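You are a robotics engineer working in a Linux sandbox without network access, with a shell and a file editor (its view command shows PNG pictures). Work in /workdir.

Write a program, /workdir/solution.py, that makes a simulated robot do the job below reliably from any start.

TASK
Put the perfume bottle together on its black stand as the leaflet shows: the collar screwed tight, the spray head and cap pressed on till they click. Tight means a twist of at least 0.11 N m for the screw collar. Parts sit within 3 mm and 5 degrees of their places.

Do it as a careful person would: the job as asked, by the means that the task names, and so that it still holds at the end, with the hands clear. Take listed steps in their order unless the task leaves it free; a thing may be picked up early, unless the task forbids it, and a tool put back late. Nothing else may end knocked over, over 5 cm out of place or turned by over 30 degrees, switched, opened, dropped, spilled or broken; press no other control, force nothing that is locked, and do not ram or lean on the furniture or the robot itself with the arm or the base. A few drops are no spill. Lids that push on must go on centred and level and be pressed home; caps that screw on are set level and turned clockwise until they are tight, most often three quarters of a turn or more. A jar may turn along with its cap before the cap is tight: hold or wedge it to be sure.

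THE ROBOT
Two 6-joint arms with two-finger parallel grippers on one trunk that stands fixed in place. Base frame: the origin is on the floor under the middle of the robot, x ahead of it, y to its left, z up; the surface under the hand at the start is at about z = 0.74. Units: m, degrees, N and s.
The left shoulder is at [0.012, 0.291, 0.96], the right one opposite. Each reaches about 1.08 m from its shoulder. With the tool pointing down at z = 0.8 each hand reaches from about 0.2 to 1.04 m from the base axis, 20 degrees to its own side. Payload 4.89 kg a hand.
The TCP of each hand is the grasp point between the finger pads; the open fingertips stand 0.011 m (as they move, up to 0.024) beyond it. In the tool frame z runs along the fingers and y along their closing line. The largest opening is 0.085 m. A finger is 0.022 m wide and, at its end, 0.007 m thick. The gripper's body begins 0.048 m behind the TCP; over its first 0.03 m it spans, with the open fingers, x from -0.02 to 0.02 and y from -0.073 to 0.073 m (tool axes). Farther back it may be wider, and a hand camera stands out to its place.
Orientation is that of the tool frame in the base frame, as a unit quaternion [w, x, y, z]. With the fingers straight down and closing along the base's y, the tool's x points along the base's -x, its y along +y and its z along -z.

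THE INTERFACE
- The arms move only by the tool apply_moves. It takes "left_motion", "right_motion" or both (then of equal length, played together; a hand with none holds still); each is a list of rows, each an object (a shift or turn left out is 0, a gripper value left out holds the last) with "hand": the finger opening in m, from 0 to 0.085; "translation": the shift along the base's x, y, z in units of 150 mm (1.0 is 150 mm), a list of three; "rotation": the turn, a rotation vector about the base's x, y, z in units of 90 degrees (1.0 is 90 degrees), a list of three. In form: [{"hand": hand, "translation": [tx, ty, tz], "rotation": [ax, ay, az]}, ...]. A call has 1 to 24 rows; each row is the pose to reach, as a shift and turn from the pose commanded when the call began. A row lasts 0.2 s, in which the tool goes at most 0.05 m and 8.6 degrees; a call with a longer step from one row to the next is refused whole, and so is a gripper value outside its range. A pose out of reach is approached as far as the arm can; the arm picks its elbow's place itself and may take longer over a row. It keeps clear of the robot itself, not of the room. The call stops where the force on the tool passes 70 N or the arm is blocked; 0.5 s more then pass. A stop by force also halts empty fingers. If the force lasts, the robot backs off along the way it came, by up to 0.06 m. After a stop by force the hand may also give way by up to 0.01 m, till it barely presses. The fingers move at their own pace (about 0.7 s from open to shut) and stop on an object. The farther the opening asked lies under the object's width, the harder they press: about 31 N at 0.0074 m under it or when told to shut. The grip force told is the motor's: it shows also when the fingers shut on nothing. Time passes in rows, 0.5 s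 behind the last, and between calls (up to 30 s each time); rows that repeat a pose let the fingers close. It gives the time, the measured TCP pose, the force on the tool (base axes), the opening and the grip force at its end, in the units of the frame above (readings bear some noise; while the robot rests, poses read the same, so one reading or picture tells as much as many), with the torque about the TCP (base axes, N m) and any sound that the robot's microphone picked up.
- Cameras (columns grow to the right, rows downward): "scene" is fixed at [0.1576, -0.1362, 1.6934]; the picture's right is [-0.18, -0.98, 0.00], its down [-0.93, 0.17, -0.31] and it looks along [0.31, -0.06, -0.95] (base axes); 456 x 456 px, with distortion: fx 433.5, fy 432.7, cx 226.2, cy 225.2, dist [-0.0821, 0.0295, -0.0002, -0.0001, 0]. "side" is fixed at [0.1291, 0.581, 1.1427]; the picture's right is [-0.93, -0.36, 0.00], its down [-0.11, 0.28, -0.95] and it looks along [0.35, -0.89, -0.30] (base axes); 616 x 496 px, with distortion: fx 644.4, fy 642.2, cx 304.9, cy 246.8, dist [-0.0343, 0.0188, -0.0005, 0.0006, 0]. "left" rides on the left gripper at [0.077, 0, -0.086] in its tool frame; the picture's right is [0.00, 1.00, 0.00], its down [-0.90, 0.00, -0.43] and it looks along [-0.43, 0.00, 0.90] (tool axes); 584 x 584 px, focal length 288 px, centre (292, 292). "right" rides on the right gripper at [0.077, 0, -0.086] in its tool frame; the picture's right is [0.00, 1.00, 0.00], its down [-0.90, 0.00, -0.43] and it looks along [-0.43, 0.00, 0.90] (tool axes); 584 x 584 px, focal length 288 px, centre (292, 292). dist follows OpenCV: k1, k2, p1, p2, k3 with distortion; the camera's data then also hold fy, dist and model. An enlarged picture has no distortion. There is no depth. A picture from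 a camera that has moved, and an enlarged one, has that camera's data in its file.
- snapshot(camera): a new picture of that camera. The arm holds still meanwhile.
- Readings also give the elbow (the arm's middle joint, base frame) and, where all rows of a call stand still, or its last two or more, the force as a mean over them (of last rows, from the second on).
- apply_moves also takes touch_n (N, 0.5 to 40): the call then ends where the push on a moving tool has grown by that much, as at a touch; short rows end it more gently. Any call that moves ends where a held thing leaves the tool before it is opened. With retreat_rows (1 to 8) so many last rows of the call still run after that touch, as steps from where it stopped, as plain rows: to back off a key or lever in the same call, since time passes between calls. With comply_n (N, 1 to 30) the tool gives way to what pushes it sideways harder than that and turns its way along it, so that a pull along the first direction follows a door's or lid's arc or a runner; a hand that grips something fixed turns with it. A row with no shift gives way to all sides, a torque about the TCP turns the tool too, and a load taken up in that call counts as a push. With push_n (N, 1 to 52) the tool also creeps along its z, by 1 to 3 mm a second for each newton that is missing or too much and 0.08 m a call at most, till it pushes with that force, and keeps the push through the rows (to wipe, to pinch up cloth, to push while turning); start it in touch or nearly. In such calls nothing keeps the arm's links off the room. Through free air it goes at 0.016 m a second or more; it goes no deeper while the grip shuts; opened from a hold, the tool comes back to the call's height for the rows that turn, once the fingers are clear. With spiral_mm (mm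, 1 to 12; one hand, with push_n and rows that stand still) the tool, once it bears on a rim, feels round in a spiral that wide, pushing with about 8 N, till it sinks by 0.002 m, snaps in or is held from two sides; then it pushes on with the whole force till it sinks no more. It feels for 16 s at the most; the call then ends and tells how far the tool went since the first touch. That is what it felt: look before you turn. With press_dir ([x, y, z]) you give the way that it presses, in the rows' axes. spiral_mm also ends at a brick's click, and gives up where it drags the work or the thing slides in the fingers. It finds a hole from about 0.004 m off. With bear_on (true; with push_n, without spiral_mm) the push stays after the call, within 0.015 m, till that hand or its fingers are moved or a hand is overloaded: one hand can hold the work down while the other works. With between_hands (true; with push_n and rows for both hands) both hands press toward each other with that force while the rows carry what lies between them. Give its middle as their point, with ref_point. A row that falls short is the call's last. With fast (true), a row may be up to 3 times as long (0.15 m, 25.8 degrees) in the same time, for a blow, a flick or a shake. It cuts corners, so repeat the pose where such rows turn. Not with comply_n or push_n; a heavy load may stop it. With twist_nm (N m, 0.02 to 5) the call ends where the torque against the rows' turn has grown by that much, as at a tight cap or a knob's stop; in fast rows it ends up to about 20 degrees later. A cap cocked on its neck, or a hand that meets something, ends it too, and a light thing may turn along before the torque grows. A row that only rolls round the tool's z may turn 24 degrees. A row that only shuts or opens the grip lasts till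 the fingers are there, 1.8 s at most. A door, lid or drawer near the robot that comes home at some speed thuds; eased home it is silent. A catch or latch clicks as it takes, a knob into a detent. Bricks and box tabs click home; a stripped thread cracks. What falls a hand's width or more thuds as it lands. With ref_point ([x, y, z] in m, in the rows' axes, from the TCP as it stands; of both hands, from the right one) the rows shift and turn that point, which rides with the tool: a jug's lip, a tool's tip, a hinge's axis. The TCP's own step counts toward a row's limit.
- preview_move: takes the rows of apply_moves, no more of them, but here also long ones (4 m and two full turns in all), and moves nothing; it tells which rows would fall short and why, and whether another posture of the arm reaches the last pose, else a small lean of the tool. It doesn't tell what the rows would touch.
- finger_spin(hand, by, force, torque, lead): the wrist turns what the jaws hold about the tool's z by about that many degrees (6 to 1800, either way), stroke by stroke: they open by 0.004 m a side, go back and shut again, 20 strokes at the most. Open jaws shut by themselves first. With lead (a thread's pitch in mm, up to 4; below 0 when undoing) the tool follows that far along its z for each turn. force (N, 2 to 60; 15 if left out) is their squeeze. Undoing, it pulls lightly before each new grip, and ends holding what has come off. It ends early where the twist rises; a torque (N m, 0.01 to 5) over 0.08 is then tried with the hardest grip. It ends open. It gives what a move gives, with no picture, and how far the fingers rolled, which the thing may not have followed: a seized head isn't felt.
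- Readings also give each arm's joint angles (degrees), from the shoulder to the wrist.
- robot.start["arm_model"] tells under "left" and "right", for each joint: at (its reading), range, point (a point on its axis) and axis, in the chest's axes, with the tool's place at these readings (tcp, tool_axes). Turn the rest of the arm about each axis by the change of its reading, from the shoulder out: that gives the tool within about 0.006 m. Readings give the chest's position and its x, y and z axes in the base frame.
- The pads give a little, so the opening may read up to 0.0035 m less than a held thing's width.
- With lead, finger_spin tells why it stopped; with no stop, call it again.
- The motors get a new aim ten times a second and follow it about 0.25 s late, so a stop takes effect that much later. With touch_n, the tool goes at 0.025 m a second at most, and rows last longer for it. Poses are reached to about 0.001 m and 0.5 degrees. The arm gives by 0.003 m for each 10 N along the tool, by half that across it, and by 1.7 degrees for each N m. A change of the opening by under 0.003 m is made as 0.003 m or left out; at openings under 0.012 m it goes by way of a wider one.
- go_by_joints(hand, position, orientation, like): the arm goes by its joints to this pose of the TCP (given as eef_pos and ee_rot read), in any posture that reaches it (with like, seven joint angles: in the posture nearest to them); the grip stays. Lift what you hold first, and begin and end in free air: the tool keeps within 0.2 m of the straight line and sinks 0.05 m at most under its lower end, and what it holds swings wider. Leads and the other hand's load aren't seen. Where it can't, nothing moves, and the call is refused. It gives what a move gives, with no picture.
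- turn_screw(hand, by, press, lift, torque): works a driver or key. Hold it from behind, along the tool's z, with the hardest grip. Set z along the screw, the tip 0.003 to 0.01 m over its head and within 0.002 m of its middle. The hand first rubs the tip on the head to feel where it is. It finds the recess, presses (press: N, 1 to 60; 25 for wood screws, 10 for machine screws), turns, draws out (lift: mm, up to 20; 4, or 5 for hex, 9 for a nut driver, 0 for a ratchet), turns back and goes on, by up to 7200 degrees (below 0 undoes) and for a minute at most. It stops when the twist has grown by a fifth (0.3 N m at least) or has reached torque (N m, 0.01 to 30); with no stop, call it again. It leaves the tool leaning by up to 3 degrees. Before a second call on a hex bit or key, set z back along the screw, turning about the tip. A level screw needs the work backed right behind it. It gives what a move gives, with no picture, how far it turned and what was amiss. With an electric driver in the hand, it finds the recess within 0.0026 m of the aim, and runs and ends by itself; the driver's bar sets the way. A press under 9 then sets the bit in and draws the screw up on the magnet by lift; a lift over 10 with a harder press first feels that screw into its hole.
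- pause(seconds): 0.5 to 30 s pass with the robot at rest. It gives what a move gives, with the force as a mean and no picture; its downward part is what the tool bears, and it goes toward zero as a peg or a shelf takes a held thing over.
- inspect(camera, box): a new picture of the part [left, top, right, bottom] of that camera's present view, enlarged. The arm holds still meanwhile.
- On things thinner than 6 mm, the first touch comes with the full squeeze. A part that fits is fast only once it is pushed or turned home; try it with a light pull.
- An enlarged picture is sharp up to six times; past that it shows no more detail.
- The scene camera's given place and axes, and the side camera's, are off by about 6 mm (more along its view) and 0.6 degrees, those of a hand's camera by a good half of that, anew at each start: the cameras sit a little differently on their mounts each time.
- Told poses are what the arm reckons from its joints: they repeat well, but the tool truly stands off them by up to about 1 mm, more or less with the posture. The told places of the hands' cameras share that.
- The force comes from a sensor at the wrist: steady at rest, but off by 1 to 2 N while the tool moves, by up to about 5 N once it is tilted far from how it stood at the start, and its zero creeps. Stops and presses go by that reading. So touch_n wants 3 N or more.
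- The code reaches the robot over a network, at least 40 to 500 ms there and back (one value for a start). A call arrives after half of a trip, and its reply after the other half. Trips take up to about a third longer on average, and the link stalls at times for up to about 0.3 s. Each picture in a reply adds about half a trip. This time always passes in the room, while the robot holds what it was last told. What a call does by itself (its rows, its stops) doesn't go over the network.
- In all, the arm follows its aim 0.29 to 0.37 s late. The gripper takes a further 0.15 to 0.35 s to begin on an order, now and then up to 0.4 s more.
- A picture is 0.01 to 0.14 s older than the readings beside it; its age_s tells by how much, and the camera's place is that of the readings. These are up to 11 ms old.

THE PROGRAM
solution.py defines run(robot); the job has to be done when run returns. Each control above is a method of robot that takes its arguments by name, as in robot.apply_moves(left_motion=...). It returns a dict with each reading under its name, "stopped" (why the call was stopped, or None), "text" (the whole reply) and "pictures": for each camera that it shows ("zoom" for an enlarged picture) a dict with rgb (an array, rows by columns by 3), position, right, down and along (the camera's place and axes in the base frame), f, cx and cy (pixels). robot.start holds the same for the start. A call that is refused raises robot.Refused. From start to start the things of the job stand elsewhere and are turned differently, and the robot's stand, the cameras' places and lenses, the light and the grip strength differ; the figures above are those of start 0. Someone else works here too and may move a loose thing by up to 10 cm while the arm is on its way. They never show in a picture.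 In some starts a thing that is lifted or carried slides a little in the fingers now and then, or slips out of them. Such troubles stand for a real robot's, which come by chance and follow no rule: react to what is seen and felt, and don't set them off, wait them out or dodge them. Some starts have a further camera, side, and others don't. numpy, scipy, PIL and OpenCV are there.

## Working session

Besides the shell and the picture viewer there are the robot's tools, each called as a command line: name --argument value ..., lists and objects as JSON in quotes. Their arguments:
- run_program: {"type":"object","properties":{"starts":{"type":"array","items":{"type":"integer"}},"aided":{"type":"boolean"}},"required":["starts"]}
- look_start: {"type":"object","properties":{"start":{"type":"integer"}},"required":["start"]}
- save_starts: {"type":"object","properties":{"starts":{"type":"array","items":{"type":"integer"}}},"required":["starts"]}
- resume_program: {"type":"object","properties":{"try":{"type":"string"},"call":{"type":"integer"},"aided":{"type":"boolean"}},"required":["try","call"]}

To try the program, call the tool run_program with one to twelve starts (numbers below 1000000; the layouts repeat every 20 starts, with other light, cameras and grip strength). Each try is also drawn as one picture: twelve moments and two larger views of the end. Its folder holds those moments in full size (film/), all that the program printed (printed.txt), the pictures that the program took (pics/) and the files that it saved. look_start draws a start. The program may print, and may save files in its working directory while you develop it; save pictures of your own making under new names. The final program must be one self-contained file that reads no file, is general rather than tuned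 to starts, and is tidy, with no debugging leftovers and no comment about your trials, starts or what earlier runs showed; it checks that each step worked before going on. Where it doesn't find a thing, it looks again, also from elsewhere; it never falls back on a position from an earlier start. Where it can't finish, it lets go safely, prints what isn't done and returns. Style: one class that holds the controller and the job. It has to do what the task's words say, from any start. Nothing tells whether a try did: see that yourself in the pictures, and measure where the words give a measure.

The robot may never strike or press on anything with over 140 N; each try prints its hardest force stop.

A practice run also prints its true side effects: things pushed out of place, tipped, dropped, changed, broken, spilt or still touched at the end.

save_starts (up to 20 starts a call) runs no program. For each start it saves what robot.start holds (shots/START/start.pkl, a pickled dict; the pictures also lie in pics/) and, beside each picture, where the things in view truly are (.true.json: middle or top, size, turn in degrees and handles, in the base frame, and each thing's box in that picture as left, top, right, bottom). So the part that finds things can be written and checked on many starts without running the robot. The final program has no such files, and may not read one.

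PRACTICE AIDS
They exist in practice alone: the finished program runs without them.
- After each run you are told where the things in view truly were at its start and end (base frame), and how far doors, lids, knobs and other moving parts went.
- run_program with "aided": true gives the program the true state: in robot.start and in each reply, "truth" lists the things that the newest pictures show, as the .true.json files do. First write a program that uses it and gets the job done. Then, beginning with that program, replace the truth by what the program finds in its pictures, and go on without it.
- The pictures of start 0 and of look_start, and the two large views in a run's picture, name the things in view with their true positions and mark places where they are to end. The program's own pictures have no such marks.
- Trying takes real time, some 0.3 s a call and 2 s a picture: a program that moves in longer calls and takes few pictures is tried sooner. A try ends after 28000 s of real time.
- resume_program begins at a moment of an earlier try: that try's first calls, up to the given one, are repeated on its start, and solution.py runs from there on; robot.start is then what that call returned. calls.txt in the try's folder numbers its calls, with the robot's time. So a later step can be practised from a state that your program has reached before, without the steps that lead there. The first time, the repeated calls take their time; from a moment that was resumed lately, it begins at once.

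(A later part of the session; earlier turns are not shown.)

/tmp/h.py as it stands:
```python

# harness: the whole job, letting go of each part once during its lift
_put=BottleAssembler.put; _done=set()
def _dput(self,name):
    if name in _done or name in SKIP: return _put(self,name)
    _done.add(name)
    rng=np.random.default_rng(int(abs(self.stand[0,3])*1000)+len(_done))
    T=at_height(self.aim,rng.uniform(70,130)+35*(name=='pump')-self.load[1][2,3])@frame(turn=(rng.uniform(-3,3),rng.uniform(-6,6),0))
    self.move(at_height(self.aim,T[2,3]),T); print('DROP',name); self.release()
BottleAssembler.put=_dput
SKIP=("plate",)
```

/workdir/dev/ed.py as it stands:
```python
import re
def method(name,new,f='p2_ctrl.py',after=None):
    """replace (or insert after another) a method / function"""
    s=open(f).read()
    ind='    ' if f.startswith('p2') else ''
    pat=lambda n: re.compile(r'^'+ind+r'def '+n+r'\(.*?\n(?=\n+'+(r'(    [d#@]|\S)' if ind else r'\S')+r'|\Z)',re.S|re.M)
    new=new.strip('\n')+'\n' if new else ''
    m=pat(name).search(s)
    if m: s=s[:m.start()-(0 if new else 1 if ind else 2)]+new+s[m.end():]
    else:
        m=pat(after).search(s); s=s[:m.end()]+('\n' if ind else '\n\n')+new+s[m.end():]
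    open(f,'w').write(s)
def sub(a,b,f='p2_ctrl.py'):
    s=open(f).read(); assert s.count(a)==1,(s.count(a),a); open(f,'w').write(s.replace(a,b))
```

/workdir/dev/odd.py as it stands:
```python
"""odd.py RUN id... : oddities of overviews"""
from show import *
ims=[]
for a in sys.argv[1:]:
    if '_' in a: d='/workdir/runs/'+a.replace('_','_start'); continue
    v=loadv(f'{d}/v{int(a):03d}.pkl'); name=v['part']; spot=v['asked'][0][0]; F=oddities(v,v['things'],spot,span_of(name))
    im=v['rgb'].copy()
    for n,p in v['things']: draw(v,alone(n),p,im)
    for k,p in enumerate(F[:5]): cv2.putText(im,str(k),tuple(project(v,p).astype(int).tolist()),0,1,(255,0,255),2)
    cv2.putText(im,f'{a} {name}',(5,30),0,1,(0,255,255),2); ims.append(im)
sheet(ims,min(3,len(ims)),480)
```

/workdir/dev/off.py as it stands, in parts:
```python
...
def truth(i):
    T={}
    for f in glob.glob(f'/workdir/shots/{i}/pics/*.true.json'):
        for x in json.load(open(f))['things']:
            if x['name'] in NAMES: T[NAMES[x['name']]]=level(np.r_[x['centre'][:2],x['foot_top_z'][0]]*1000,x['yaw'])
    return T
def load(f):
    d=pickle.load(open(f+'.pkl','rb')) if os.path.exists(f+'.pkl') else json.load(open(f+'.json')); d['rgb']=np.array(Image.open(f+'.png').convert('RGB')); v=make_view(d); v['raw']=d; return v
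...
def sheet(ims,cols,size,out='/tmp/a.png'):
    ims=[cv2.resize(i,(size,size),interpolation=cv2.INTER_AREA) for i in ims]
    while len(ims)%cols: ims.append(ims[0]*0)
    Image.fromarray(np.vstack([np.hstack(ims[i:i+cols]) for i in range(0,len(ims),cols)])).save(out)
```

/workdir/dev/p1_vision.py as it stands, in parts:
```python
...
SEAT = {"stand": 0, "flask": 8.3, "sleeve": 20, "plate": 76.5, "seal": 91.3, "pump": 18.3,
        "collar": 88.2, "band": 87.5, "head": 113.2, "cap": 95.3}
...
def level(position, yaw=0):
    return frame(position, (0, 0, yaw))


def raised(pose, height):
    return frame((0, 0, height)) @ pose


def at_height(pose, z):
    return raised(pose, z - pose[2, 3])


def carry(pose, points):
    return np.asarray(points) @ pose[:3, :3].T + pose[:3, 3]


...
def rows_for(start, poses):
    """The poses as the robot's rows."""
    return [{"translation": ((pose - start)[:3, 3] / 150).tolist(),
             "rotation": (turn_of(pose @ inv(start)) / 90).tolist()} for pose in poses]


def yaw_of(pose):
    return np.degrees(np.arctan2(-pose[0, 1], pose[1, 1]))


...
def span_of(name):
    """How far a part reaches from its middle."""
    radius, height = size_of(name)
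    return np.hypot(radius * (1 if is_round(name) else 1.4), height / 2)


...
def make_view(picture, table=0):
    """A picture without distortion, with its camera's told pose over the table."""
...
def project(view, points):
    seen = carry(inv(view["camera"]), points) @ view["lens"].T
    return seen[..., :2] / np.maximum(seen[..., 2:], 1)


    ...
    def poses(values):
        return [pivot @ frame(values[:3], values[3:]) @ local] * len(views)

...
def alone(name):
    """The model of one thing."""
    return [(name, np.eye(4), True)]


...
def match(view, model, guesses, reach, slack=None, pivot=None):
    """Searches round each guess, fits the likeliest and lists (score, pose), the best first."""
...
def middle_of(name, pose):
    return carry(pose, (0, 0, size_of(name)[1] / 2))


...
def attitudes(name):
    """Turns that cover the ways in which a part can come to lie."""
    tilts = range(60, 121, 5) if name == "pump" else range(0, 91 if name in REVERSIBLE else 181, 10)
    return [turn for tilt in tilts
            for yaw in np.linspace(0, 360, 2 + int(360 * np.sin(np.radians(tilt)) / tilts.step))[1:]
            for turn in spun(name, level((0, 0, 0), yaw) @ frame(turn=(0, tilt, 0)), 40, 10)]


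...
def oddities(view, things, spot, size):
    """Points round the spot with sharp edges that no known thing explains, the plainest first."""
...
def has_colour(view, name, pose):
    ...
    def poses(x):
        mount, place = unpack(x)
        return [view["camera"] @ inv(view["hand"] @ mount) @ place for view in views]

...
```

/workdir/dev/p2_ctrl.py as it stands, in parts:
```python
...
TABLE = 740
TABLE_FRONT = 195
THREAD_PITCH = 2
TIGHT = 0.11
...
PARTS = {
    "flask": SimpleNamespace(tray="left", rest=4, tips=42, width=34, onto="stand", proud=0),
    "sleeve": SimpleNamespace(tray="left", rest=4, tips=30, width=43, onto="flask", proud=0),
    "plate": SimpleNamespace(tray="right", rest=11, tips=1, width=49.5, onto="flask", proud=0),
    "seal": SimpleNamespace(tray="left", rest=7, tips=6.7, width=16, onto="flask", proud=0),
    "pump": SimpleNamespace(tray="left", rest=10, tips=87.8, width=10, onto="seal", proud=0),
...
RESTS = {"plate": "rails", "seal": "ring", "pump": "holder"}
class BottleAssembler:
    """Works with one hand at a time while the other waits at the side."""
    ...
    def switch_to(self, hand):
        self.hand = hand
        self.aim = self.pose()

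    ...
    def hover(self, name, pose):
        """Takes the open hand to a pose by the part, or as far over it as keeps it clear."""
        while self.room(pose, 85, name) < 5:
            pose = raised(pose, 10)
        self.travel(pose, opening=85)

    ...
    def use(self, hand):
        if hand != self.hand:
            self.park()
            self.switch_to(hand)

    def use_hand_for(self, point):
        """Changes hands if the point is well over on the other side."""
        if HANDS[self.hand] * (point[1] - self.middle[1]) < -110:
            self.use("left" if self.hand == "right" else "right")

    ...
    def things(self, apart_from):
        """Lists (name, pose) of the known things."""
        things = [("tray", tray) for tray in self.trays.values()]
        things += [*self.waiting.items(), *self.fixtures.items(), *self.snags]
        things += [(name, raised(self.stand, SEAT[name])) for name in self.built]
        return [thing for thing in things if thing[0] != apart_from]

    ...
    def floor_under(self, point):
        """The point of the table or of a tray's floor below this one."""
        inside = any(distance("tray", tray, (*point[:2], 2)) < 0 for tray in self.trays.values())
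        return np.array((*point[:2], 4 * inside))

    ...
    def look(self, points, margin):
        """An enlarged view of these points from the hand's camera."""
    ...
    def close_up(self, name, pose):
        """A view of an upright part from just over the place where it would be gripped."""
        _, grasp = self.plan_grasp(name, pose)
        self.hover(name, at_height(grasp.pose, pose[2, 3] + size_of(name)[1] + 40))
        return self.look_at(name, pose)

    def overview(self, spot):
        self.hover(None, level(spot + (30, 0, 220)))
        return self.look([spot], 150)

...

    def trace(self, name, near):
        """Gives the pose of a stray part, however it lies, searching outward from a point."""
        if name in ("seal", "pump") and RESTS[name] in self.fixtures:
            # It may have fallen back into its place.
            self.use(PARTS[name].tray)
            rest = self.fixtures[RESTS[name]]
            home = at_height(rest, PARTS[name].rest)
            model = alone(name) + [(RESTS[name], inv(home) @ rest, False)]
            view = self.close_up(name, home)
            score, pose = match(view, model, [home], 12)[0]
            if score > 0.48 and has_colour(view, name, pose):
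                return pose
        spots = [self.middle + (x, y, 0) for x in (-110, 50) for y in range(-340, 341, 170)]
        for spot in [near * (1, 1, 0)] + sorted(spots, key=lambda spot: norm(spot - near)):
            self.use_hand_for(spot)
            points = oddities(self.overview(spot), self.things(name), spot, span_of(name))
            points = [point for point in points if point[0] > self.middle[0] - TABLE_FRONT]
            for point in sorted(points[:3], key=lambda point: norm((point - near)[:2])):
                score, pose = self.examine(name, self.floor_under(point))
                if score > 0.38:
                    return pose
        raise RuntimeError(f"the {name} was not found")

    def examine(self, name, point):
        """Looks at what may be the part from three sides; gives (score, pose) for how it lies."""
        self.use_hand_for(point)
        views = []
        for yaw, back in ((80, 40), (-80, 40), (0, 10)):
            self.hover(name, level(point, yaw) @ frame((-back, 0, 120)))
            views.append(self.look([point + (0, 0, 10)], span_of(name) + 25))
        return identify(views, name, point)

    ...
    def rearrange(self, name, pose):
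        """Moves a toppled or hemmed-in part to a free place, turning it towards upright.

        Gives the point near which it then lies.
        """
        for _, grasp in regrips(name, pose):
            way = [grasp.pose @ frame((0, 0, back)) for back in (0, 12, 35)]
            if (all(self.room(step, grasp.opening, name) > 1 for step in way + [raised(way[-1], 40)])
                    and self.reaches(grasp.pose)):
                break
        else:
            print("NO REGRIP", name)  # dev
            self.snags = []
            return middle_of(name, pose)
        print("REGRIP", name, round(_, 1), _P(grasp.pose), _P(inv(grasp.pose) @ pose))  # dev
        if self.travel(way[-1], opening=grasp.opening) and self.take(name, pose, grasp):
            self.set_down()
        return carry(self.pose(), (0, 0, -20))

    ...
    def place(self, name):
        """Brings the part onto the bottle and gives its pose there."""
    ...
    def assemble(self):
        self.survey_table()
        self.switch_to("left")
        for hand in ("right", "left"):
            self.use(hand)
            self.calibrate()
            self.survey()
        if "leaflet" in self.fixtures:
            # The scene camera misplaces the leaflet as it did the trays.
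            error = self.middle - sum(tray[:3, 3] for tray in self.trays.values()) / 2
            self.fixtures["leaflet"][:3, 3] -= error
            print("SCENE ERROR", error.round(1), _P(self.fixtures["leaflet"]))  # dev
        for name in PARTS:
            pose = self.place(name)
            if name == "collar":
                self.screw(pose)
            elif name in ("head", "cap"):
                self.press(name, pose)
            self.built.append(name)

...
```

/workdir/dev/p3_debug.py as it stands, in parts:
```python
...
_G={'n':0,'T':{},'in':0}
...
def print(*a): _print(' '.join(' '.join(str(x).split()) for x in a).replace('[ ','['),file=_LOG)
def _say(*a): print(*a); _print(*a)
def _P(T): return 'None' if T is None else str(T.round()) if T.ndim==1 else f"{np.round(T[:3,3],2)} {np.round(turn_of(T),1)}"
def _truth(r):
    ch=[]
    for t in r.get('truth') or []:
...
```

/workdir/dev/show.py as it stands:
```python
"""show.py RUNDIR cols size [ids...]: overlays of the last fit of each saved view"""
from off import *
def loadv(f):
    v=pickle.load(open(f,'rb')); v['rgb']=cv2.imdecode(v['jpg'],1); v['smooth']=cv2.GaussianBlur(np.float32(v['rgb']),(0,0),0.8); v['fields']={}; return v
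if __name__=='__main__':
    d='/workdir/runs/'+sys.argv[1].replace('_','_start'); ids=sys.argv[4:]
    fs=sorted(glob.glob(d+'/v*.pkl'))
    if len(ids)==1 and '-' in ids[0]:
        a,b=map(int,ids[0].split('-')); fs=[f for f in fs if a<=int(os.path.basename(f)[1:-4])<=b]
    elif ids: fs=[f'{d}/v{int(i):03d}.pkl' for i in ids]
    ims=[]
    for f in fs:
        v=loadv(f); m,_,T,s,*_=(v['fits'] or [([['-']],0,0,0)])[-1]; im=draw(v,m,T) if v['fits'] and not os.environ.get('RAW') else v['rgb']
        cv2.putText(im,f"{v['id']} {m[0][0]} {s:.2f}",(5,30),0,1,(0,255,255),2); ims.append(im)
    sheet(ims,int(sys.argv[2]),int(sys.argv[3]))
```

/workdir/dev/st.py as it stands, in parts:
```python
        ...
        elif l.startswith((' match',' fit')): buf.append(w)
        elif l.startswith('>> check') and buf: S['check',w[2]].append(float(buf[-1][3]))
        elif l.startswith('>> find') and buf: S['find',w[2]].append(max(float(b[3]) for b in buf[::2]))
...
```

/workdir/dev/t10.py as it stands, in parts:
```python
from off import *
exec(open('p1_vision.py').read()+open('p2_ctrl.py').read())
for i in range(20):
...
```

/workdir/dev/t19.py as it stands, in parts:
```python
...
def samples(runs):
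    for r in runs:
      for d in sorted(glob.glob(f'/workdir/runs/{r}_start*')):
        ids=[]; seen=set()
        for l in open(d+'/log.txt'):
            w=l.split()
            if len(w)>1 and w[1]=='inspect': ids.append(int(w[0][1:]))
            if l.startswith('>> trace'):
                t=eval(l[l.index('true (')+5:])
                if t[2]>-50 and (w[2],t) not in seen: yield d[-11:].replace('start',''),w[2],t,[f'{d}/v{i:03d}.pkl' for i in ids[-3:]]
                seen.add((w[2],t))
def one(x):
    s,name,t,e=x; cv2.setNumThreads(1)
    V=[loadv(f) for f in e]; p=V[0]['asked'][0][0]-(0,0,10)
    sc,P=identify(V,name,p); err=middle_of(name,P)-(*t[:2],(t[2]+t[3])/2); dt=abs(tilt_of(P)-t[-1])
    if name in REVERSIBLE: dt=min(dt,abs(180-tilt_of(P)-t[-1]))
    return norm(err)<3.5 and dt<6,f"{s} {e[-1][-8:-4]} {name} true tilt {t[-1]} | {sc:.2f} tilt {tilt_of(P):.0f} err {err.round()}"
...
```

run_program --starts '[4,8,11,13]' --aided true

```text
start 4: the program ran to its end; ended at 1548 s after 650 calls; force stops 0; side effects: none; picture: runs/024_start4/film.png
truly, at the start (base frame, m): perfume stand middle [0.585, -0.083, 0.75], turned -62.0 degrees; glass flask middle [0.53, 0.226, 0.788], turned -82.0 degrees; lacquer sleeve middle [0.607, 0.237, 0.774], turned -82.0 degrees; square shoulder plate middle [0.594, -0.212, 0.756], turned -95.0 degrees; neck seal middle [0.543, 0.132, 0.752], turned -82.0 degrees; pump with its dip tube middle [0.621, 0.143, 0.801], turned -82.0 degrees; neck band middle [0.507, -0.299, 0.747], turned -95.0 degrees; screw collar middle [0.514, -0.194, 0.754], turned -95.0 degrees; spray head middle [0.509, -0.249, 0.75], turned -95.0 degrees; round perfume cap middle [0.588, -0.298, 0.764], turned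 -95.0 degrees; bottle tray middle [0.574, 0.187, 0.787], turned -82.0 degrees; perfume leaflet middle [0.783, -0.057, 0.873], turned -91.0 degrees; trim tray middle [0.552, -0.247, 0.747], turned -95.0 degrees; purple pyjama top middle [0.935, -0.445, 0.784], its own corners (two of the hem, then the upper outer ends) [[1.029, -0.438, 0.743], [0.924, -0.464, 0.742], [1.016, -0.317, 0.752], [1.003, -0.506, 0.741]], the middle of its top edge [0.825, -0.413, 0.744], 12% lying open; blue plug middle [0.756, -0.628, 0.745], turned -90.0 degrees; lit mirror middle [0.88, -0.634, 0.845], turned -90.0 degrees
truly, at the end (base frame, m): perfume stand middle [0.608, -0.003, 0.75], turned -82.0 degrees; glass flask middle [0.609, -0.003, 0.792], turned 6.0 degrees; lacquer sleeve middle [0.76, 0.26, 0.77], turned -87.0 degrees; square shoulder plate middle [0.608, -0.003, 0.822], turned -99.0 degrees; neck seal middle [0.609, -0.002, 0.836], turned -92.0 degrees; pump with its dip tube middle [0.608, -0.003, 0.809], turned -120.0 degrees; neck band middle [0.609, -0.002, 0.831], turned -99.0 degrees; screw collar middle [0.609, -0.003, 0.837], turned 163.0 degrees; spray head middle [0.436, -0.332, 0.746], turned -104.0 degrees; round perfume cap middle [0.588, -0.298, 0.764], turned -95.0 degrees; trim tray middle [0.552, -0.247, 0.747], turned -95.0 degrees; bottle tray middle [0.574, 0.187, 0.787], turned -82.0 degrees; blue lead middle [0.651, -0.661, 0.742]; blue plug middle [0.756, -0.628, 0.745], turned -90.0 degrees; blue plug middle [0.754, -0.696, 0.744], turned -90.0 degrees
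calls 630 built 7

start 8: the program ran to its end; ended at 1131 s after 463 calls; force stops 0; side effects: none; picture: runs/024_start8/film.png
truly, at the start (base frame, m): perfume stand middle [0.611, -0.001, 0.75], turned -58.0 degrees; glass flask middle [0.505, 0.299, 0.788], turned -86.0 degrees; lacquer sleeve middle [0.583, 0.304, 0.774], turned -86.0 degrees; square shoulder plate middle [0.617, -0.148, 0.756], turned -84.0 degrees; neck seal middle [0.511, 0.205, 0.752], turned -86.0 degrees; pump with its dip tube middle [0.589, 0.209, 0.801], turned -86.0 degrees; neck band middle [0.547, -0.249, 0.747], turned -84.0 degrees; screw collar middle [0.534, -0.144, 0.754], turned -84.0 degrees; spray head middle [0.54, -0.199, 0.75], turned -84.0 degrees; round perfume cap middle [0.626, -0.234, 0.764], turned -84.0 degrees; bottle tray middle [0.546, 0.257, 0.787], turned -86.0 degrees; trim tray middle [0.581, -0.19, 0.747], turned -84.0 degrees; perfume leaflet middle [0.79, 0.098, 0.873], turned -81.0 degrees; blue lead middle [0.744, -0.578, 0.742]; blue plug middle [0.844, -0.531, 0.745], turned -83.0 degrees; purple pyjama top middle [0.998, -0.328, 0.784], its own corners (two of the hem, then the upper outer ends) [[1.091, -0.309, 0.743], [0.99, -0.348, 0.742], [1.063, -0.19, 0.752], [1.074, -0.379, 0.741]], the middle of its top edge [0.885, -0.31, 0.744], 12% lying open
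truly, at the end (base frame, m): perfume stand middle [0.611, -0.001, 0.75], turned -58.0 degrees; glass flask middle [0.611, -0.001, 0.792], turned -58.0 degrees; lacquer sleeve middle [0.611, 0.0, 0.79], turned 32.0 degrees; square shoulder plate middle [0.611, 0.0, 0.822], turned -58.0 degrees; neck seal middle [0.611, -0.001, 0.837], turned 134.0 degrees; pump with its dip tube middle [0.61, 0.209, 0.868], turned 11.0 degrees; neck band middle [0.547, -0.249, 0.747], turned -84.0 degrees; screw collar middle [0.534, -0.144, 0.754], turned -84.0 degrees; spray head middle [0.54, -0.199, 0.75], turned -84.0 degrees; round perfume cap middle [0.626, -0.234, 0.764], turned -84.0 degrees; bottle tray middle [0.544, 0.256, 0.787], turned -87.0 degrees; trim tray middle [0.581, -0.19, 0.747], turned -84.0 degrees; blue lead middle [0.744, -0.578, 0.742]; blue plug middle [0.844, -0.531, 0.745], turned -83.0 degrees
calls 454 built 4

start 11: the program ran to its end; ended at 1718 s after 737 calls; force stops 0; side effects: none; picture: runs/024_start11/film.png
truly, at the start (base frame, m): perfume stand middle [0.465, 0.042, 0.75], turned -94.0 degrees; glass flask middle [0.439, 0.303, 0.788], turned -94.0 degrees; lacquer sleeve middle [0.517, 0.297, 0.774], turned -94.0 degrees; square shoulder plate middle [0.516, -0.108, 0.756], turned -92.0 degrees; neck seal middle [0.432, 0.208, 0.752], turned -94.0 degrees; pump with its dip tube middle [0.51, 0.202, 0.801], turned -94.0 degrees; neck band middle [0.417, -0.303, 0.743], turned -167.0 degrees; screw collar middle [0.434, -0.093, 0.754], turned -92.0 degrees; spray head middle [0.432, -0.148, 0.75], turned -92.0 degrees; round perfume cap middle [0.513, -0.194, 0.764], turned -92.0 degrees; trim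 tray middle [0.474, -0.145, 0.747], turned -92.0 degrees; bottle tray middle [0.474, 0.255, 0.787], turned -94.0 degrees; perfume leaflet middle [0.691, 0.077, 0.873], turned -91.0 degrees; purple pyjama top middle [0.854, -0.335, 0.784], its own corners (two of the hem, then the upper outer ends) [[0.948, -0.326, 0.743], [0.844, -0.355, 0.742], [0.933, -0.206, 0.752], [0.923, -0.394, 0.741]], the middle of its top edge [0.743, -0.305, 0.744], 12% lying open
truly, at the end (base frame, m): perfume stand middle [0.465, 0.042, 0.75], turned -96.0 degrees; glass flask middle [0.465, 0.042, 0.792], turned -98.0 degrees; lacquer sleeve middle [0.465, 0.042, 0.79], turned -97.0 degrees; square shoulder plate middle [0.465, 0.043, 0.822], turned -96.0 degrees; neck seal middle [0.465, 0.042, 0.836], turned -101.0 degrees; pump with its dip tube middle [0.465, 0.042, 0.809], turned -104.0 degrees; neck band middle [0.465, 0.038, 0.845], turned 97.0 degrees; screw collar middle [0.465, 0.042, 0.837], turned 4.0 degrees; spray head middle [0.432, -0.148, 0.75], turned -92.0 degrees; round perfume cap middle [0.513, -0.194, 0.764], turned -92.0 degrees; blue lead middle [0.574, -0.557, 0.742]; trim tray middle [0.474, -0.145, 0.747], turned -92.0 degrees; bottle tray middle [0.474, 0.255, 0.787], turned -94.0 degrees; blue plug middle [0.679, -0.521, 0.745], turned -89.0 degrees; blue plug middle [0.679, -0.589, 0.744], turned -89.0 degrees
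calls 719 built 6

start 13: the program ran to its end; ended at 1355 s after 528 calls; force stops 0; side effects: none; picture: runs/024_start13/film.png
truly, at the start (base frame, m): perfume stand middle [0.518, -0.019, 0.75], turned -91.0 degrees; glass flask middle [0.535, 0.227, 0.788], turned -95.0 degrees; lacquer sleeve middle [0.613, 0.22, 0.774], turned -95.0 degrees; square shoulder plate middle [0.554, -0.155, 0.756], turned -99.0 degrees; neck seal middle [0.527, 0.132, 0.752], turned -95.0 degrees; pump with its dip tube middle [0.605, 0.126, 0.801], turned -95.0 degrees; neck band middle [0.445, -0.329, 0.743], turned 155.0 degrees; screw collar middle [0.475, -0.13, 0.754], turned -99.0 degrees; spray head middle [0.466, -0.184, 0.75], turned -99.0 degrees; round perfume cap middle [0.54, -0.24, 0.764], turned -99.0 degrees; bottle tray middle [0.569, 0.179, 0.787], turned -95.0 degrees; trim tray middle [0.508, -0.186, 0.747], turned -99.0 degrees; perfume leaflet middle [0.757, -0.007, 0.873], turned -95.0 degrees
truly, at the end (base frame, m): perfume stand middle [0.518, -0.019, 0.75], turned -91.0 degrees; glass flask middle [0.519, -0.019, 0.792], turned -91.0 degrees; lacquer sleeve middle [0.519, -0.02, 0.79], turned 89.0 degrees; square shoulder plate middle [0.519, -0.019, 0.822], turned -91.0 degrees; neck seal middle [0.361, 0.06, 0.745], turned 73.0 degrees; pump with its dip tube middle [0.605, 0.126, 0.801], turned -95.0 degrees; neck band middle [0.445, -0.329, 0.743], turned 155.0 degrees; screw collar middle [0.475, -0.13, 0.754], turned -99.0 degrees; spray head middle [0.466, -0.184, 0.75], turned -99.0 degrees; round perfume cap middle [0.54, -0.24, 0.764], turned -99.0 degrees; blue lead middle [0.564, -0.621, 0.742];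 blue plug middle [0.672, -0.598, 0.745], turned -96.0 degrees; trim tray middle [0.508, -0.186, 0.747], turned -99.0 degrees; bottle tray middle [0.569, 0.179, 0.787], turned -95.0 degrees; blue plug middle [0.664, -0.666, 0.744], turned -96.0 degrees; lit mirror middle [0.796, -0.618, 0.845], turned -96.0 degrees
calls 516 built 3
```

```bash
cd /workdir/dev; ./sm 024
```

```text
024_start4 630 cal0.62 cal0.69 
   DROP:flask#47 NOCHECK:flask#58 ex0.65/109 (true 109) rearr:flask#78 ex0.57/90 (true 90) rearr:flask#98 ex0.47/0 (true 0) 
   DROP:sleeve#137 
   DROP:seal#179 NOCHECK:seal#190 (true 0) 
   DROP:pump#221 NOCHECK:pump#229 (true 0) 
   DROP:collar#262 NOCHECK:collar#273 ex0.54/180 (true 180) rearr:collar#293 ex0.46/90 (true 90) rearr:collar#313 ex0.64/1 (true 0) gap:collar7.0#336 tq[0.12, 0.17, 0.17] 
   DROP:band#393 NOCHECK:band#404 ex0.51/1 (true 0) slid:band(x-0.1 z-1.7 r0.6)#420 gap:band18.1#427 
   DROP:head#444 NOCHECK:head#453 ex0.26/86 ex0.19/90 ex0.52/88 (true 90) [#484 out of reach] rearr:head#484 ex0.66/90 (true 90) [#497 out of reach] rearr:head#497 ex0.66/90 (true 90) [#510 out of reach] rearr:head#510 ex0.62/90 (true 90) [#523 out of reach] rearr:head#523 ex0.64/90 (true 90) [#536 out of reach] rearr:head#536 ex0.63/90 (true 90) [#549 out of reach] rearr:head#549 ex0.56/90 (true 90) [#562 out of reach] rearr:head#562 ex0.62/89 (true 90) [#575 out of reach] rearr:head#575 ex0.64/90 (true 90) [#588 out of reach] rearr:head#588 ex0.52/90 (true 90) [#601 out of reach] rearr:head#601 ex0.53/90 (true 90) [#614 out of reach] rearr:head#614 ex0.70/90 (true 90) [#627 out of reach] rearr:head#627 eError(f"the {name} could not be picked up") RuntimeError: the head could not be picked up Not done: head, cap.
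024_start8 454 cal0.65 cal0.68 
   DROP:flask#40 NOCHECK:flask#51 ex0.66/0 (true 0) 
   DROP:sleeve#90 NOCHECK:sleeve#101 ex0.44/88 (true 90) rearr:sleeve#121 ex0.58/90 (true 90) rearr:sleeve#142 ex0.59/0 (true 180) 
   DROP:seal#205 NOCHECK:seal#216 ex0.00/115 ex0.56/61 (true 61) rearr:seal#248 ex0.77/90 (true 90) rearr:seal#272 ex0.64/0 (true 0) gap:seal1.2#298 
   DROP:pump#315 NOCHECK:pump#323 ex0.29/79 ex0.24/107 ex0.25/116 ex0.20/100 ex0.16/74 ex0.22/89 ex0.18/101 ex0.24/119 ex0.20/113 ex0.00/79 ex0.00/79 trace raise RuntimeError(f"the {name} was not found") RuntimeError: the pump was not found Not done: pump, collar, band, head, cap.
024_start11 719 cal0.66 cal0.63 
   DROP:flask#40 NOCHECK:flask#50 ex0.00/142 ex0.60/90 (true 90) rearr:flask#80 ex0.47/90 (true 90) rearr:flask#101 ex0.54/0 (true 0) gap:flask1.8#124 gap:flask1.8#125 
   DROP:sleeve#142 NOCHECK:sleeve#152 ex0.45/87 (true 90) rearr:sleeve#172 ex0.58/89 (true 90) rearr:sleeve#193 ex0.61/0 (true 179) 
   DROP:seal#256 NOCHECK:seal#267 (true 0) 
   DROP:pump#298 NOCHECK:pump#306 (true 0) 
   DROP:collar#339 NOCHECK:collar#350 ex0.58/180 (true 180) rearr:collar#370 ex0.46/90 (true 90) [#387 stopped in row 5 (right hand): the held thing left the tool; the commanded pose is now the] rearr:collar#388 ex0.54/1 (true 0) [#406 stopped in row 5 (right hand): the held thing left the tool; the commanded pose is now the] NOCHECK:collar#415 ex0.00/97 ex0.52/90 (true 90) rearr:collar#445 ex0.62/1 (true 0) gap:collar-2.9#468 tq[0.14, 0.18, 0.18] 
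   DROP:band#528 NOCHECK:band#539 ex0.62/0 (true 180) [#561 stopped in row 3 (right hand): the held thing left the tool; the commanded pose is now the] gap:band40.9#561 NOCHECK:band#571 ex0.33/90 ex0.32/89 ex0.31/89 ex0.28/58 ex0.35/83 ex0.32/82 ex0.32/87 ex0.20/90 ex0.33/84 ex0.21/90 ex0.33/84 ex0.28/85 ex0.29/88 trace raise RuntimeError(f"the {name} was not found") RuntimeError: the band was not found Not done: band, head, cap.
024_start13 516 cal0.67 cal0.7 
   DROP:flask#40 NOCHECK:flask#51 ex0.69/90 (true 90) rearr:flask#72 ex0.54/90 (true 90) rearr:flask#93 ex0.52/0 (true 0) 
   DROP:sleeve#132 NOCHECK:sleeve#142 ex0.40/87 (true 90) rearr:sleeve#162 ex0.53/90 (true 90) rearr:sleeve#183 ex0.54/0 (true 180) 
   DROP:seal#246 NOCHECK:seal#257 ex0.51/23 (true 22) rearr:seal#281 ex0.59/0 (true 0) take:seal:False#300 pick:seal:False#300 ex0.00/99 ex0.00/103 ex0.00/99 ex0.00/98 ex0.00/116 ex0.00/102 ex0.00/99 ex0.00/92 ex0.00/120 ex0.00/94 ex0.00/115 ex0.00/92 ex0.00/98 ex0.00/90 ex0.00/90 ex0.00/90 ex0.00/91 ex0.00/112 ex0.00/96 ex0.00/78 trace raise RuntimeError(f"the {name} was not found") RuntimeError: the seal was not found Not done: seal, pump, collar, band, head, cap.
```

```bash
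cd /workdir/dev; ./lg 024_4 138 141 150 | grep -v "^#.* ap"; ./lg 024_4 481 484 330 | grep -v match; ./lg 024_8 315 327 150 | grep -E "TRUE|match pump|inspect"| tail -5;  ./lg 024_11 557 563 170 | grep -v match; ./lg 024_13 295 308 140 | grep -v "^ match"
python - <<'EOF'
from show import *
L=lambda r,n: loadv(sorted(f for f in glob.glob(f'/workdir/runs/024_start{r}/v*.pkl') if int(f[-7:-4])>=n)[0])['rgb']
sheet([L(4,139),L(8,324),L(8,328),L(11,563),L(13,304),L(13,308),L(8,125),L(11,178)],4,380)
EOF
```

```text
TRUE sleeve(759,259,1,63,-87,178)
TRUE sleeve(760,260,0,60,-87,180)
#141 inspect left 
 match stand 2 0.68 [607.14 -3.13 0. ] [-0. 0. -0.4]
 match stand 3 0.66 [607.15 -3.15 0. ] [-0. 0. -0.2]
 match sleeve 3 0.33 [606.86 -3.07 19.19] [0.3 1.4 -0.3]
#481 ap r n13 t1154.4 [425.4 -328.3 120.1] [-0.1 -0.1 0.1] F [-1.0, 0.7, 0.5] Mz 0.01 o 85.1 0  
#482 inspect right 
>> examine head 0.52 mid[435.4 -332. 6.7] tilt 88 
>> trace head [441.73 -333.46 6.41] [-117.6 12.9 122.8] true (436, -332, -2, 14, -104, 90)
REGRIP head 3.0 [431.76 -331.18 27.54] [-3.1 -27.4 -12.6] [-0.7 0. -23.46] [-89.9 -0.2 155.7]
#483 ap r n3 t1164.1 [425. -328.3 164.5] [-0.1 -0.1 0.1] F [0.1, 0.5, 0.6] Mz -0.02 o 85.1 0  
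#484 ap r n9 t1166.7 [416.6 -327.8 74.4] [0.1 -27.5 -13. ] F [0.2, -1.4, 1.2] Mz 0.07 o 22.7 0  right hand out of reach, approached as far as the arm can: row 8 (row 8: the arm would meet the robot's body; short by 0.016 m and 0.0 degrees)
>> rearrange head [426. -330. 57.] 
 match pump 6 0.22 [611.15 -0.85 16.61] [-0. 0.2 31.9]
#323 inspect left 
 match pump 6 0.26 [611.15 -1.05 16.66] [-0. 0.3 31.8]
#325 inspect left 
 match pump 2 0.2 [597.46 202.88 10. ] [0. -0. 0.]
#557 ap r n5 t1324.0 [416.8 -296.3 164.2] [0. 0. -1.9] F [0.0, 0.6, -0.6] Mz -0.03 o 35.7 37  
TRUE band(417,-297,140,147,98,180)
#558 ap r n10 t1326.7 [496.1 39.3 162.4] [-0.1 -0.3 -6. ] F [0.0, -0.1, 0.2] Mz -0.02 o 35.7 37  
TRUE band(497,39,138,145,93,180)
#559 inspect right 
#560 inspect right 
 fit band 1 0.68 [495.82 39.65 138.36] [-0.2 -0.1 -6. ]
>> measure_load right True band [-0.46 0.36 -24.04] [-0.1 0.3 -0. ]
 fit collar 7 0.73 [464.59 42.88 88.21] [0. 0. -5.8]
#561 ap r n3 t1329.6 [465.2 42.3 152.4] [-0.1 -0.3 -6. ] F [0.2, -0.1, 0.1] Mz -0.01 o 0.0 27  stopped in row 3 (right hand): the held thing left the tool; the commanded 
TRUE band(465,38,90,120,97,138)
GAP band 40.9 [0.3 -0.1]
>> put band None 
#562 ap r n1 t1330.9 [465.2 42.3 152.4] [-0.1 -0.3 -6. ] F [0.0, -0.2, 0.2] Mz -0.01 o 9.9 0  
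#563 ap r n3 t1332.3 [465. 42.2 164.8] [-0.1 -0.3 -6. ] F [0.2, -0.5, -0.6] Mz -0.02 o 9.9 0  
#295 inspect left 
>> examine seal 0.59 mid[414.7 64.7 5.4] tilt 0 
>> trace seal [414.68 64.69 -0.08] [-0.3 -0.1 -49.9] true (415, 64, 0, 11, 73, 0)
#296 ap l n4 t757.3 [414.7 64.8 40.6] [-0.2 -0.1 -4. ] F [0.7, -0.5, 0.9] Mz 0.01 o 25.6 0  
TRUE seal(361,60,0,11,73,0)
#297 ap l n1 t758.5 [414.5 64.7 31.4] [-0.2 -0.1 -4. ] F [0.4, 0.1, 1.3] Mz 0.0 o 25.6 0 touch_n=5 
#298 ap l n1 t760.0 [414.4 64.8 31.4] [-0.2 -0.1 -4. ] F [0.0, 0.0, 1.1] Mz 0.0 o 18.9 0  
#299 ap l n1 t761.4 [414.4 64.8 31.4] [-0.2 -0.1 -4. ] F [0.3, 0.0, 1.1] Mz -0.01 o 0.0 26  
#300 ap l n1 t763.1 [414.4 64.8 31.4] [-0.2 -0.1 -4. ] F [0.5, -0.1, 1.0] Mz 0.0 o 25.9 0  
>> take seal False 
>> pick seal False 
#301 ap l n5 t765.0 [414.4 65.1 155.6] [-0.2 -0.1 -4. ] F [0.2, -0.3, 0.3] Mz -0.01 o 25.9 0  
#302 ap l n7 t767.2 [527.4 133. 58.1] [0.2 0. -4.1] F [0.2, -0.1, 1.1] Mz 0.0 o 85.1 0  
#303 inspect left 
#304 ap l n6 t769.6 [527.9 132.7 220. ] [0.2 -0.1 -4.1] F [-0.4, 0.2, -0.2] Mz -0.03 o 85.1 0  
#305 ap l n5 t771.5 [444.5 65.3 220.2] [0. 0.1 -0. ] F [0.6, 0.1, 0.8] Mz -0.02 o 85.1 0  
#306 inspect left 
#307 ap l n15 t775.8 [464.2 85.2 120. ] [-0. 0.3 79.9] F [-0.1, -0.1, 0.9] Mz -0.01 o 85.1 0  
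#308 inspect left 
```

View /tmp/a.png

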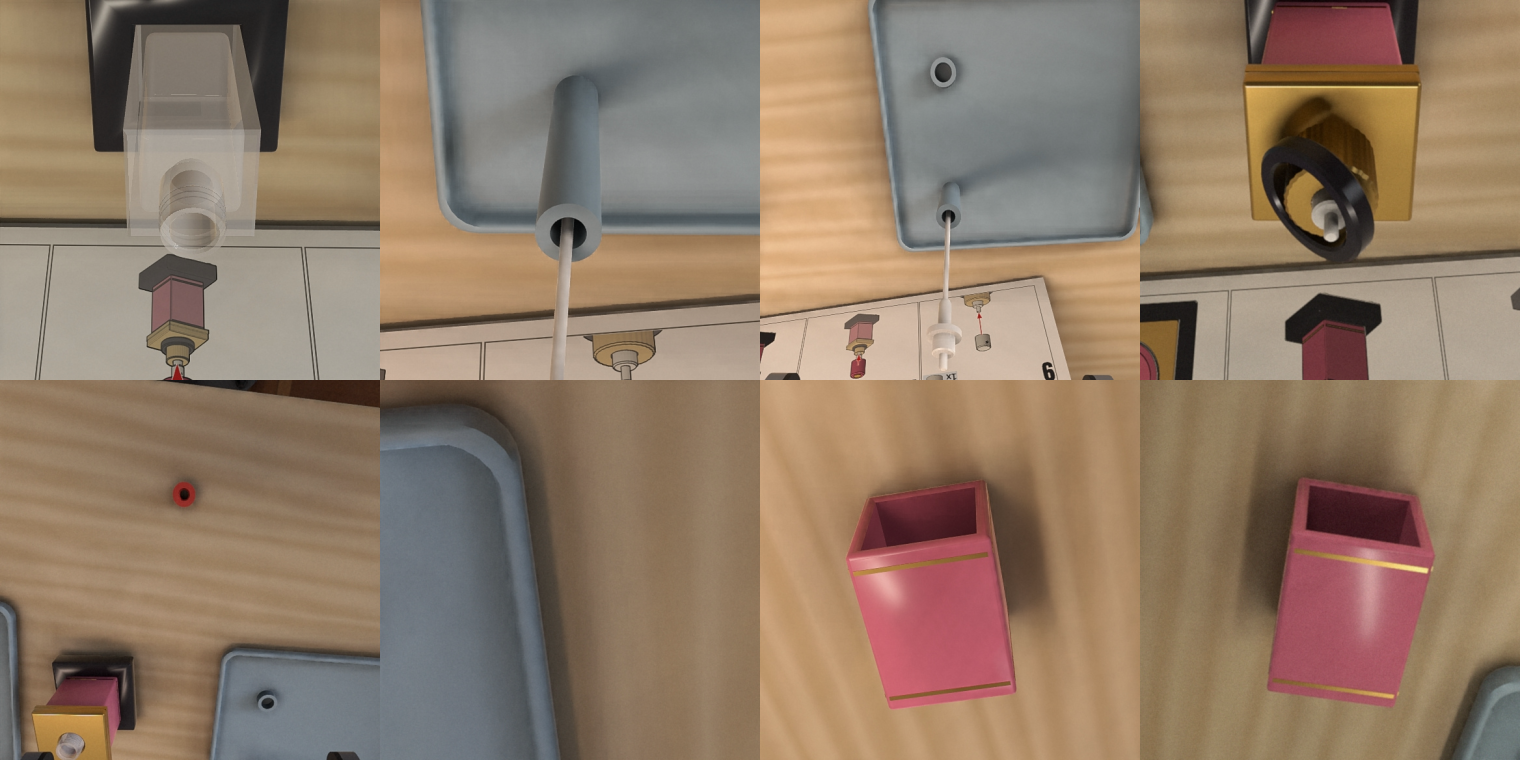

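```bash
cd /workdir/dev; cat > t20.py <<'EOF'
"""check scores and colours, true against false"""
from show import *
import re,collections
R=collections.defaultdict(list)
for r in sys.argv[1:]:
  for d in sorted(glob.glob(f'/workdir/runs/{r}_start*')):
    ids=[]
    for l in open(d+'/log.txt'):
        w=l.split()
        if len(w)>1 and w[1]=='inspect': ids.append(int(w[0][1:]))
        if l.startswith('>> check') and 'true (' in l:
            name=w[2]; t=eval(l[l.index('true (')+5:]); on=-2<t[2]-SEAT[name]<12 and t[-1] in(0,1,2,3,4,178,179,180) and 'None true' not in l
            for i in ids:
                v=loadv(f'{d}/v{i:03d}.pkl')
                if v['fits'] and v['fits'][-1][0][0][0]==name:
                    m,_,T,s,*_=v['fits'][-1]; R[name,on].append((round(s,2),has_colour(v,name,T)))
        if l.startswith('>>'): ids=[]
for k in sorted(R):
    a=sorted(R[k]); print(k,len(a),'coloured',[float(s) for s,c in (a if k[1] else a[::-1]) if c][:5],'not',[float(s) for s,c in a[::-1] if not c][:6])
EOF
python t20.py 015 016 019 024; python odd.py 024_13 306; python - <<'EOF'
from show import *
v=loadv('/workdir/runs/024_start13/v306.pkl'); print([p.round().tolist() for p in oddities(v,v['things'],v['asked'][0][0],span_of('seal'))]); print([(n,p[:3,3].round(1).tolist(),round(yaw_of(p),1)) for n,p in v['things'] if n=='tray'])
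EOF
grep -o "tray_l([^)]*)" ../runs/024_start13/log.txt; grep "match tray" ../runs/024_start13/log.txt
```

```text
('band', False) 9 coloured [] not [0.26, 0.26, 0.25, 0.22, 0.22, 0.2]
('band', True) 18 coloured [0.58, 0.6, 0.62, 0.62, 0.64] not []
('cap', True) 34 coloured [0.74, 0.74, 0.76, 0.77, 0.77] not []
('collar', False) 9 coloured [0.27, 0.26, 0.25, 0.25, 0.25] not []
('collar', True) 42 coloured [0.69, 0.69, 0.69, 0.7, 0.71] not []
('flask', False) 12 coloured [0.3, 0.27, 0.27, 0.26, 0.25] not [0.27, 0.27, 0.16]
('flask', True) 24 coloured [0.6, 0.61, 0.65, 0.66, 0.67] not []
('head', False) 4 coloured [0.58, 0.25, 0.22, 0.2] not []
('head', True) 34 coloured [0.65, 0.71, 0.72, 0.73, 0.73] not []
('plate', False) 9 coloured [0.33, 0.32, 0.31, 0.28, 0.27] not []
('plate', True) 23 coloured [0.42, 0.53, 0.61, 0.71, 0.73] not []
('pump', False) 9 coloured [0.27, 0.27] not [0.31, 0.27, 0.26, 0.26, 0.25, 0.22]
('pump', True) 21 coloured [0.64, 0.66, 0.67, 0.68, 0.72] not []
('seal', False) 12 coloured [] not [0.31, 0.31, 0.31, 0.3, 0.29, 0.29]
('seal', True) 22 coloured [0.77, 0.78, 0.81, 0.81, 0.81] not []
('sleeve', False) 11 coloured [] not [0.39, 0.36, 0.34, 0.33, 0.33, 0.33]
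('sleeve', True) 23 coloured [0.71, 0.72, 0.72, 0.72, 0.72] not []
[[361.0, 60.0, 9.0], [299.0, 99.0, 9.0], [302.0, 129.0, 9.0], [297.0, 62.0, 9.0], [308.0, 173.0, 9.0], [306.0, 152.0, 9.0], [476.0, 183.0, 9.0], [472.0, 125.0, 9.0], [474.0, 155.0, 9.0], [477.0, -32.0, 9.0], [299.0, 81.0, 9.0], [475.0, 3.0, 9.0], [516.0, 140.0, 9.0]]
[('tray', [568.9, 178.7, -0.0], np.float64(-94.1)), ('tray', [507.8, -186.0, -0.0], np.float64(-99.6))]
tray_l(569,179,0,94,-95,0)
 match tray 1 0.73 [588.66 177.86 -0. ] [-0. 0. -93.5]
 match tray 1 0.69 [530.72 -188.51 -0. ] [0. 0. -96.6]
 match tray 1 0.66 [507.73 -185.71 -0. ] [0. -0. -99.7]
 match tray 1 0.62 [569.56 178.77 -0. ] [0. -0. -94.2]
 match tray 1 0.63 [569.18 178.91 -0. ] [0. 0. -94.3]
 match tray 1 0.61 [569.63 178.7 -0. ] [0. 0. -94.2]
 match tray 1 0.7 [507.84 -185.98 -0. ] [0. -0. -99.6]
 match tray 1 0.66 [568.9 178.65 -0. ] [-0. 0. -94.1]
```

View /tmp/a.png

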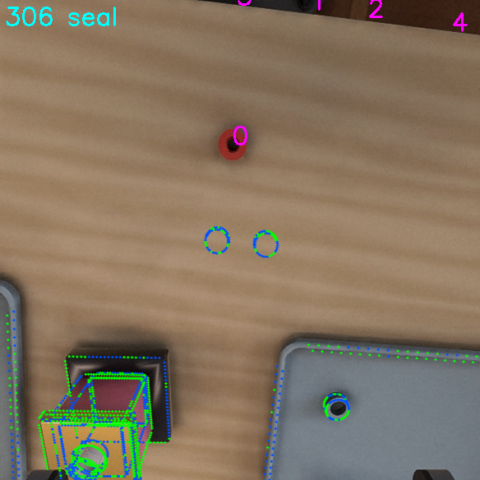

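```bash
cd /workdir/dev; cat > /tmp/t.py <<'EOF'
import sys; sys.path.insert(0,'/workdir/dev')
from show import *
out=[]
for i in range(20):
    d=pickle.load(open(f'/workdir/shots/{i}/start.pkl','rb')); v=make_view(d['pictures']['scene'],740); T=truth(i)
    m=(T['tray_l'][:3,3]+T['tray_r'][:3,3])/2*(1,1,0); F=level(m,yaw_of(T['leaflet'])+90); r=[]
    for y in (-250,0,250):
        xs=np.arange(150,340); uv=project(v,carry(F,np.c_[-xs,0*xs+y,0*xs])); g=cv2.remap(v['smooth'],np.float32(uv[None]),None,1)[0].mean(1)
        r.append(int(xs[np.argmin(np.diff(g))]))
    out.append(r)
print(out)
EOF
python /tmp/t.py; grep -h ">> check head" ../runs/0{15,16,19,24}_*/log.txt | awk '{print $(NF-3),$NF}' | sort | uniq -c | tr '\n' ';'
```

```text
[[271, 243, 216], [235, 248, 260], [235, 233, 232], [221, 240, 256], [259, 260, 263], [236, 242, 247], [248, 245, 245], [240, 242, 244], [250, 240, 231], [239, 235, 234], [245, 246, 245], [239, 248, 201], [244, 243, 242], [230, 230, 232], [222, 230, 238], [255, 232, 209], [254, 263, 272], [236, 248, 258], [228, 230, 233], [213, 227, 226]]
      1 -2, 90);      7 113, 0);      7 113, 1);      1 113, 2);      1 113, 4);      1 114, 0);      1 116, 0);      2 117, 0);      6 118, 0);      2 118, 1);      5 119, 0);      1 120, 6);      1 121, 2);
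```

```bash
cd /workdir/dev; cat > /tmp/e.py <<'EOF'
from ed import *
V='p1_vision.py'
sub("TABLE_FRONT = 195\n","TABLE_FRONT = 200\n")
sub('''        if "leaflet" in self.fixtures:
            # The scene camera misplaces the leaflet as it did the trays.
            error = self.middle - sum(tray[:3, 3] for tray in self.trays.values()) / 2
            self.fixtures["leaflet"][:3, 3] -= error
            print("SCENE ERROR", error.round(1), _P(self.fixtures["leaflet"]))  # dev
''','''        # The trays now show how far off the scene camera was.
        error = self.middle - sum(tray[:3, 3] for tray in self.trays.values()) / 2
        self.middle -= error
        if "leaflet" in self.fixtures:
            self.fixtures["leaflet"][:3, 3] -= error
''')
sub("""            if score > 0.38:
                return pose
        return None""","""            if score > 0.4 and has_colour(view, name, pose):
                return pose
        return None""")
method('reaches','''
    def reaches(self, *poses):
        """Whether the arm can come down through these poses."""
        rows = rows_for(self.aim, [raised(poses[0], 90), raised(poses[0], 30), *poses])
        return "fall short" not in self.robot.preview_move(**{self.hand + "_motion": rows})["text"]
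''')
sub("and self.reaches(grasp.pose)):","and self.reaches(*way[::-1])):")
sub('''tilts = range(60, 121, 5) if name == "pump"''','''tilts = range(5, 116, 5) if name == "pump"''',V)
sub("self.look([point + (0, 0, 10)], span_of(name) + 25)","self.look([point, middle_of(name, level(point))], span_of(name) + 23)")
method('trace','''
    def trace(self, name, near):
        """Gives the pose of a stray part, however it lies."""
        if name in ("seal", "pump") and RESTS[name] in self.fixtures:
            # It may have fallen back into its place.
            self.use(PARTS[name].tray)
            rest = self.fixtures[RESTS[name]]
            home = at_height(rest, PARTS[name].rest)
            model = alone(name) + [(RESTS[name], inv(home) @ rest, False)]
            self.hover(name, raised(home, 230))
            view = self.close_up(name, home)
            score, pose = match(view, model, [home], 12)[0]
            if score > 0.48 and has_colour(view, name, pose):
                return pose
        examined = []
        for point in self.suspects(name, near):
            if sum(norm(point - earlier) < 15 for earlier in examined) < 2:
                examined.append(point)
                score, pose = self.examine(name, point)
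                if score > 0.38:
                    return pose
        raise RuntimeError(f"the {name} was not found")
''')
sub("            self.hover(name, raised(home, 230))\n","")
method('suspects','''
    def suspects(self, name, near):
        """Searches the table outward from a point and yields places where the part may lie."""
        spots = [self.middle + (x, y, 0) for x in (-110, 50) for y in range(-340, 341, 170)]
        for spot in [near * (1, 1, 0)] + sorted(spots, key=lambda spot: norm(spot - near)):
            self.use_hand_for(spot)
            points = oddities(self.overview(spot), self.things(name), spot, span_of(name))
            points = [point for point in points if point[0] > self.middle[0] - TABLE_FRONT]
            for point in sorted(points[:3], key=lambda point: norm((point - near)[:2])):
                yield self.floor_under(point)
        # It may also hang askew in the holder or on the bottle.
        if name == "pump" and "holder" in self.fixtures:
            yield carry(self.fixtures["holder"], (0, 0, 78))
        yield carry(self.stand, (0, 0, 16 if name == "flask" else 85))
''',after='trace')
EOF
PYTHONPATH=. python /tmp/e.py; sed -i "s/p=V\[0\]\['asked'\]\[0\]\[0\]-(0,0,10)/p=V[0]['asked'][0][0]-(0,0,10*(len(V[0]['asked'][0])==1))/" t19.py
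cat > mkres.py <<'EOF'
"""mkres.py RUN CALL [extra]: harness that restores the program's state from the views saved up to that call"""
from show import *
import base64
d='/workdir/runs/'+sys.argv[1].replace('_','_start'); n=int(sys.argv[2]); S={'mount':{}}
for l in open(d+'/log.txt'):
    w=l.split()
    if len(w)>2 and w[1]=='inspect' and int(w[0][1:])<=n:
        v=pickle.load(open(f'{d}/v{int(w[0][1:]):03d}.pkl','rb')); S['mount'][w[2]]=inv(v['hand'])@v['camera']; S['hand']=w[2]
th=v['things']; part=v['part']; order=list(SEAT); built=order[:order.index(part)]
S.update(middle=v['middle'],built=built,stand=dict(th)['stand'],trays=dict(zip(('left','right'),[p for m,p in th if m=='tray'])),
  fixtures={m:p for m,p in th if m in('leaflet','holder','ring','rails')},waiting={m:p for m,p in th if m in SEAT and m not in built})
S['middle']=sum(t[:3,3] for t in S['trays'].values())/2
open('/tmp/h.py','w').write(f'''
import base64 as _b
def _dassemble(self):
    self.__dict__.update(_pk.loads(_b.b64decode({base64.b64encode(pickle.dumps(S))!r}))); self.switch_to(self.hand); _G['job']=self; _G['part']={part!r}
    _f=self.fetch; first=[1]
    def fetch(name,near):
        if first: first.pop(); near=self.pose()[:3,3]
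        return _f(name,near)
    self.fetch=fetch
    {sys.argv[3] if len(sys.argv)>3 else ''}
    self.place({part!r}); self.built.append({part!r})
BottleAssembler.assemble=_dassemble
''')
os.system('./mk dev /tmp/h.py')
t=[l for l in open(d+'/log.txt') if l.startswith(f'#{n} ')]; print(t[0][:80])
C=[l.strip() for l in open(d+'/calls.txt')]; k=0
for c in C:
    if c[0].isdigit() and 'preview' not in c:
        k+=1
        if k==n: print('resume at',c[:80])
EOF
python mkres.py 024_11 571; head -3 ../runs/024_start11/calls.txt
```

```text
1376 ../solution.py
#571 inspect right 

resume at 589 1344.4 s inspect
1 4.5 s apply_moves
2 7.0 s apply_moves
3 7.2 s inspect
```

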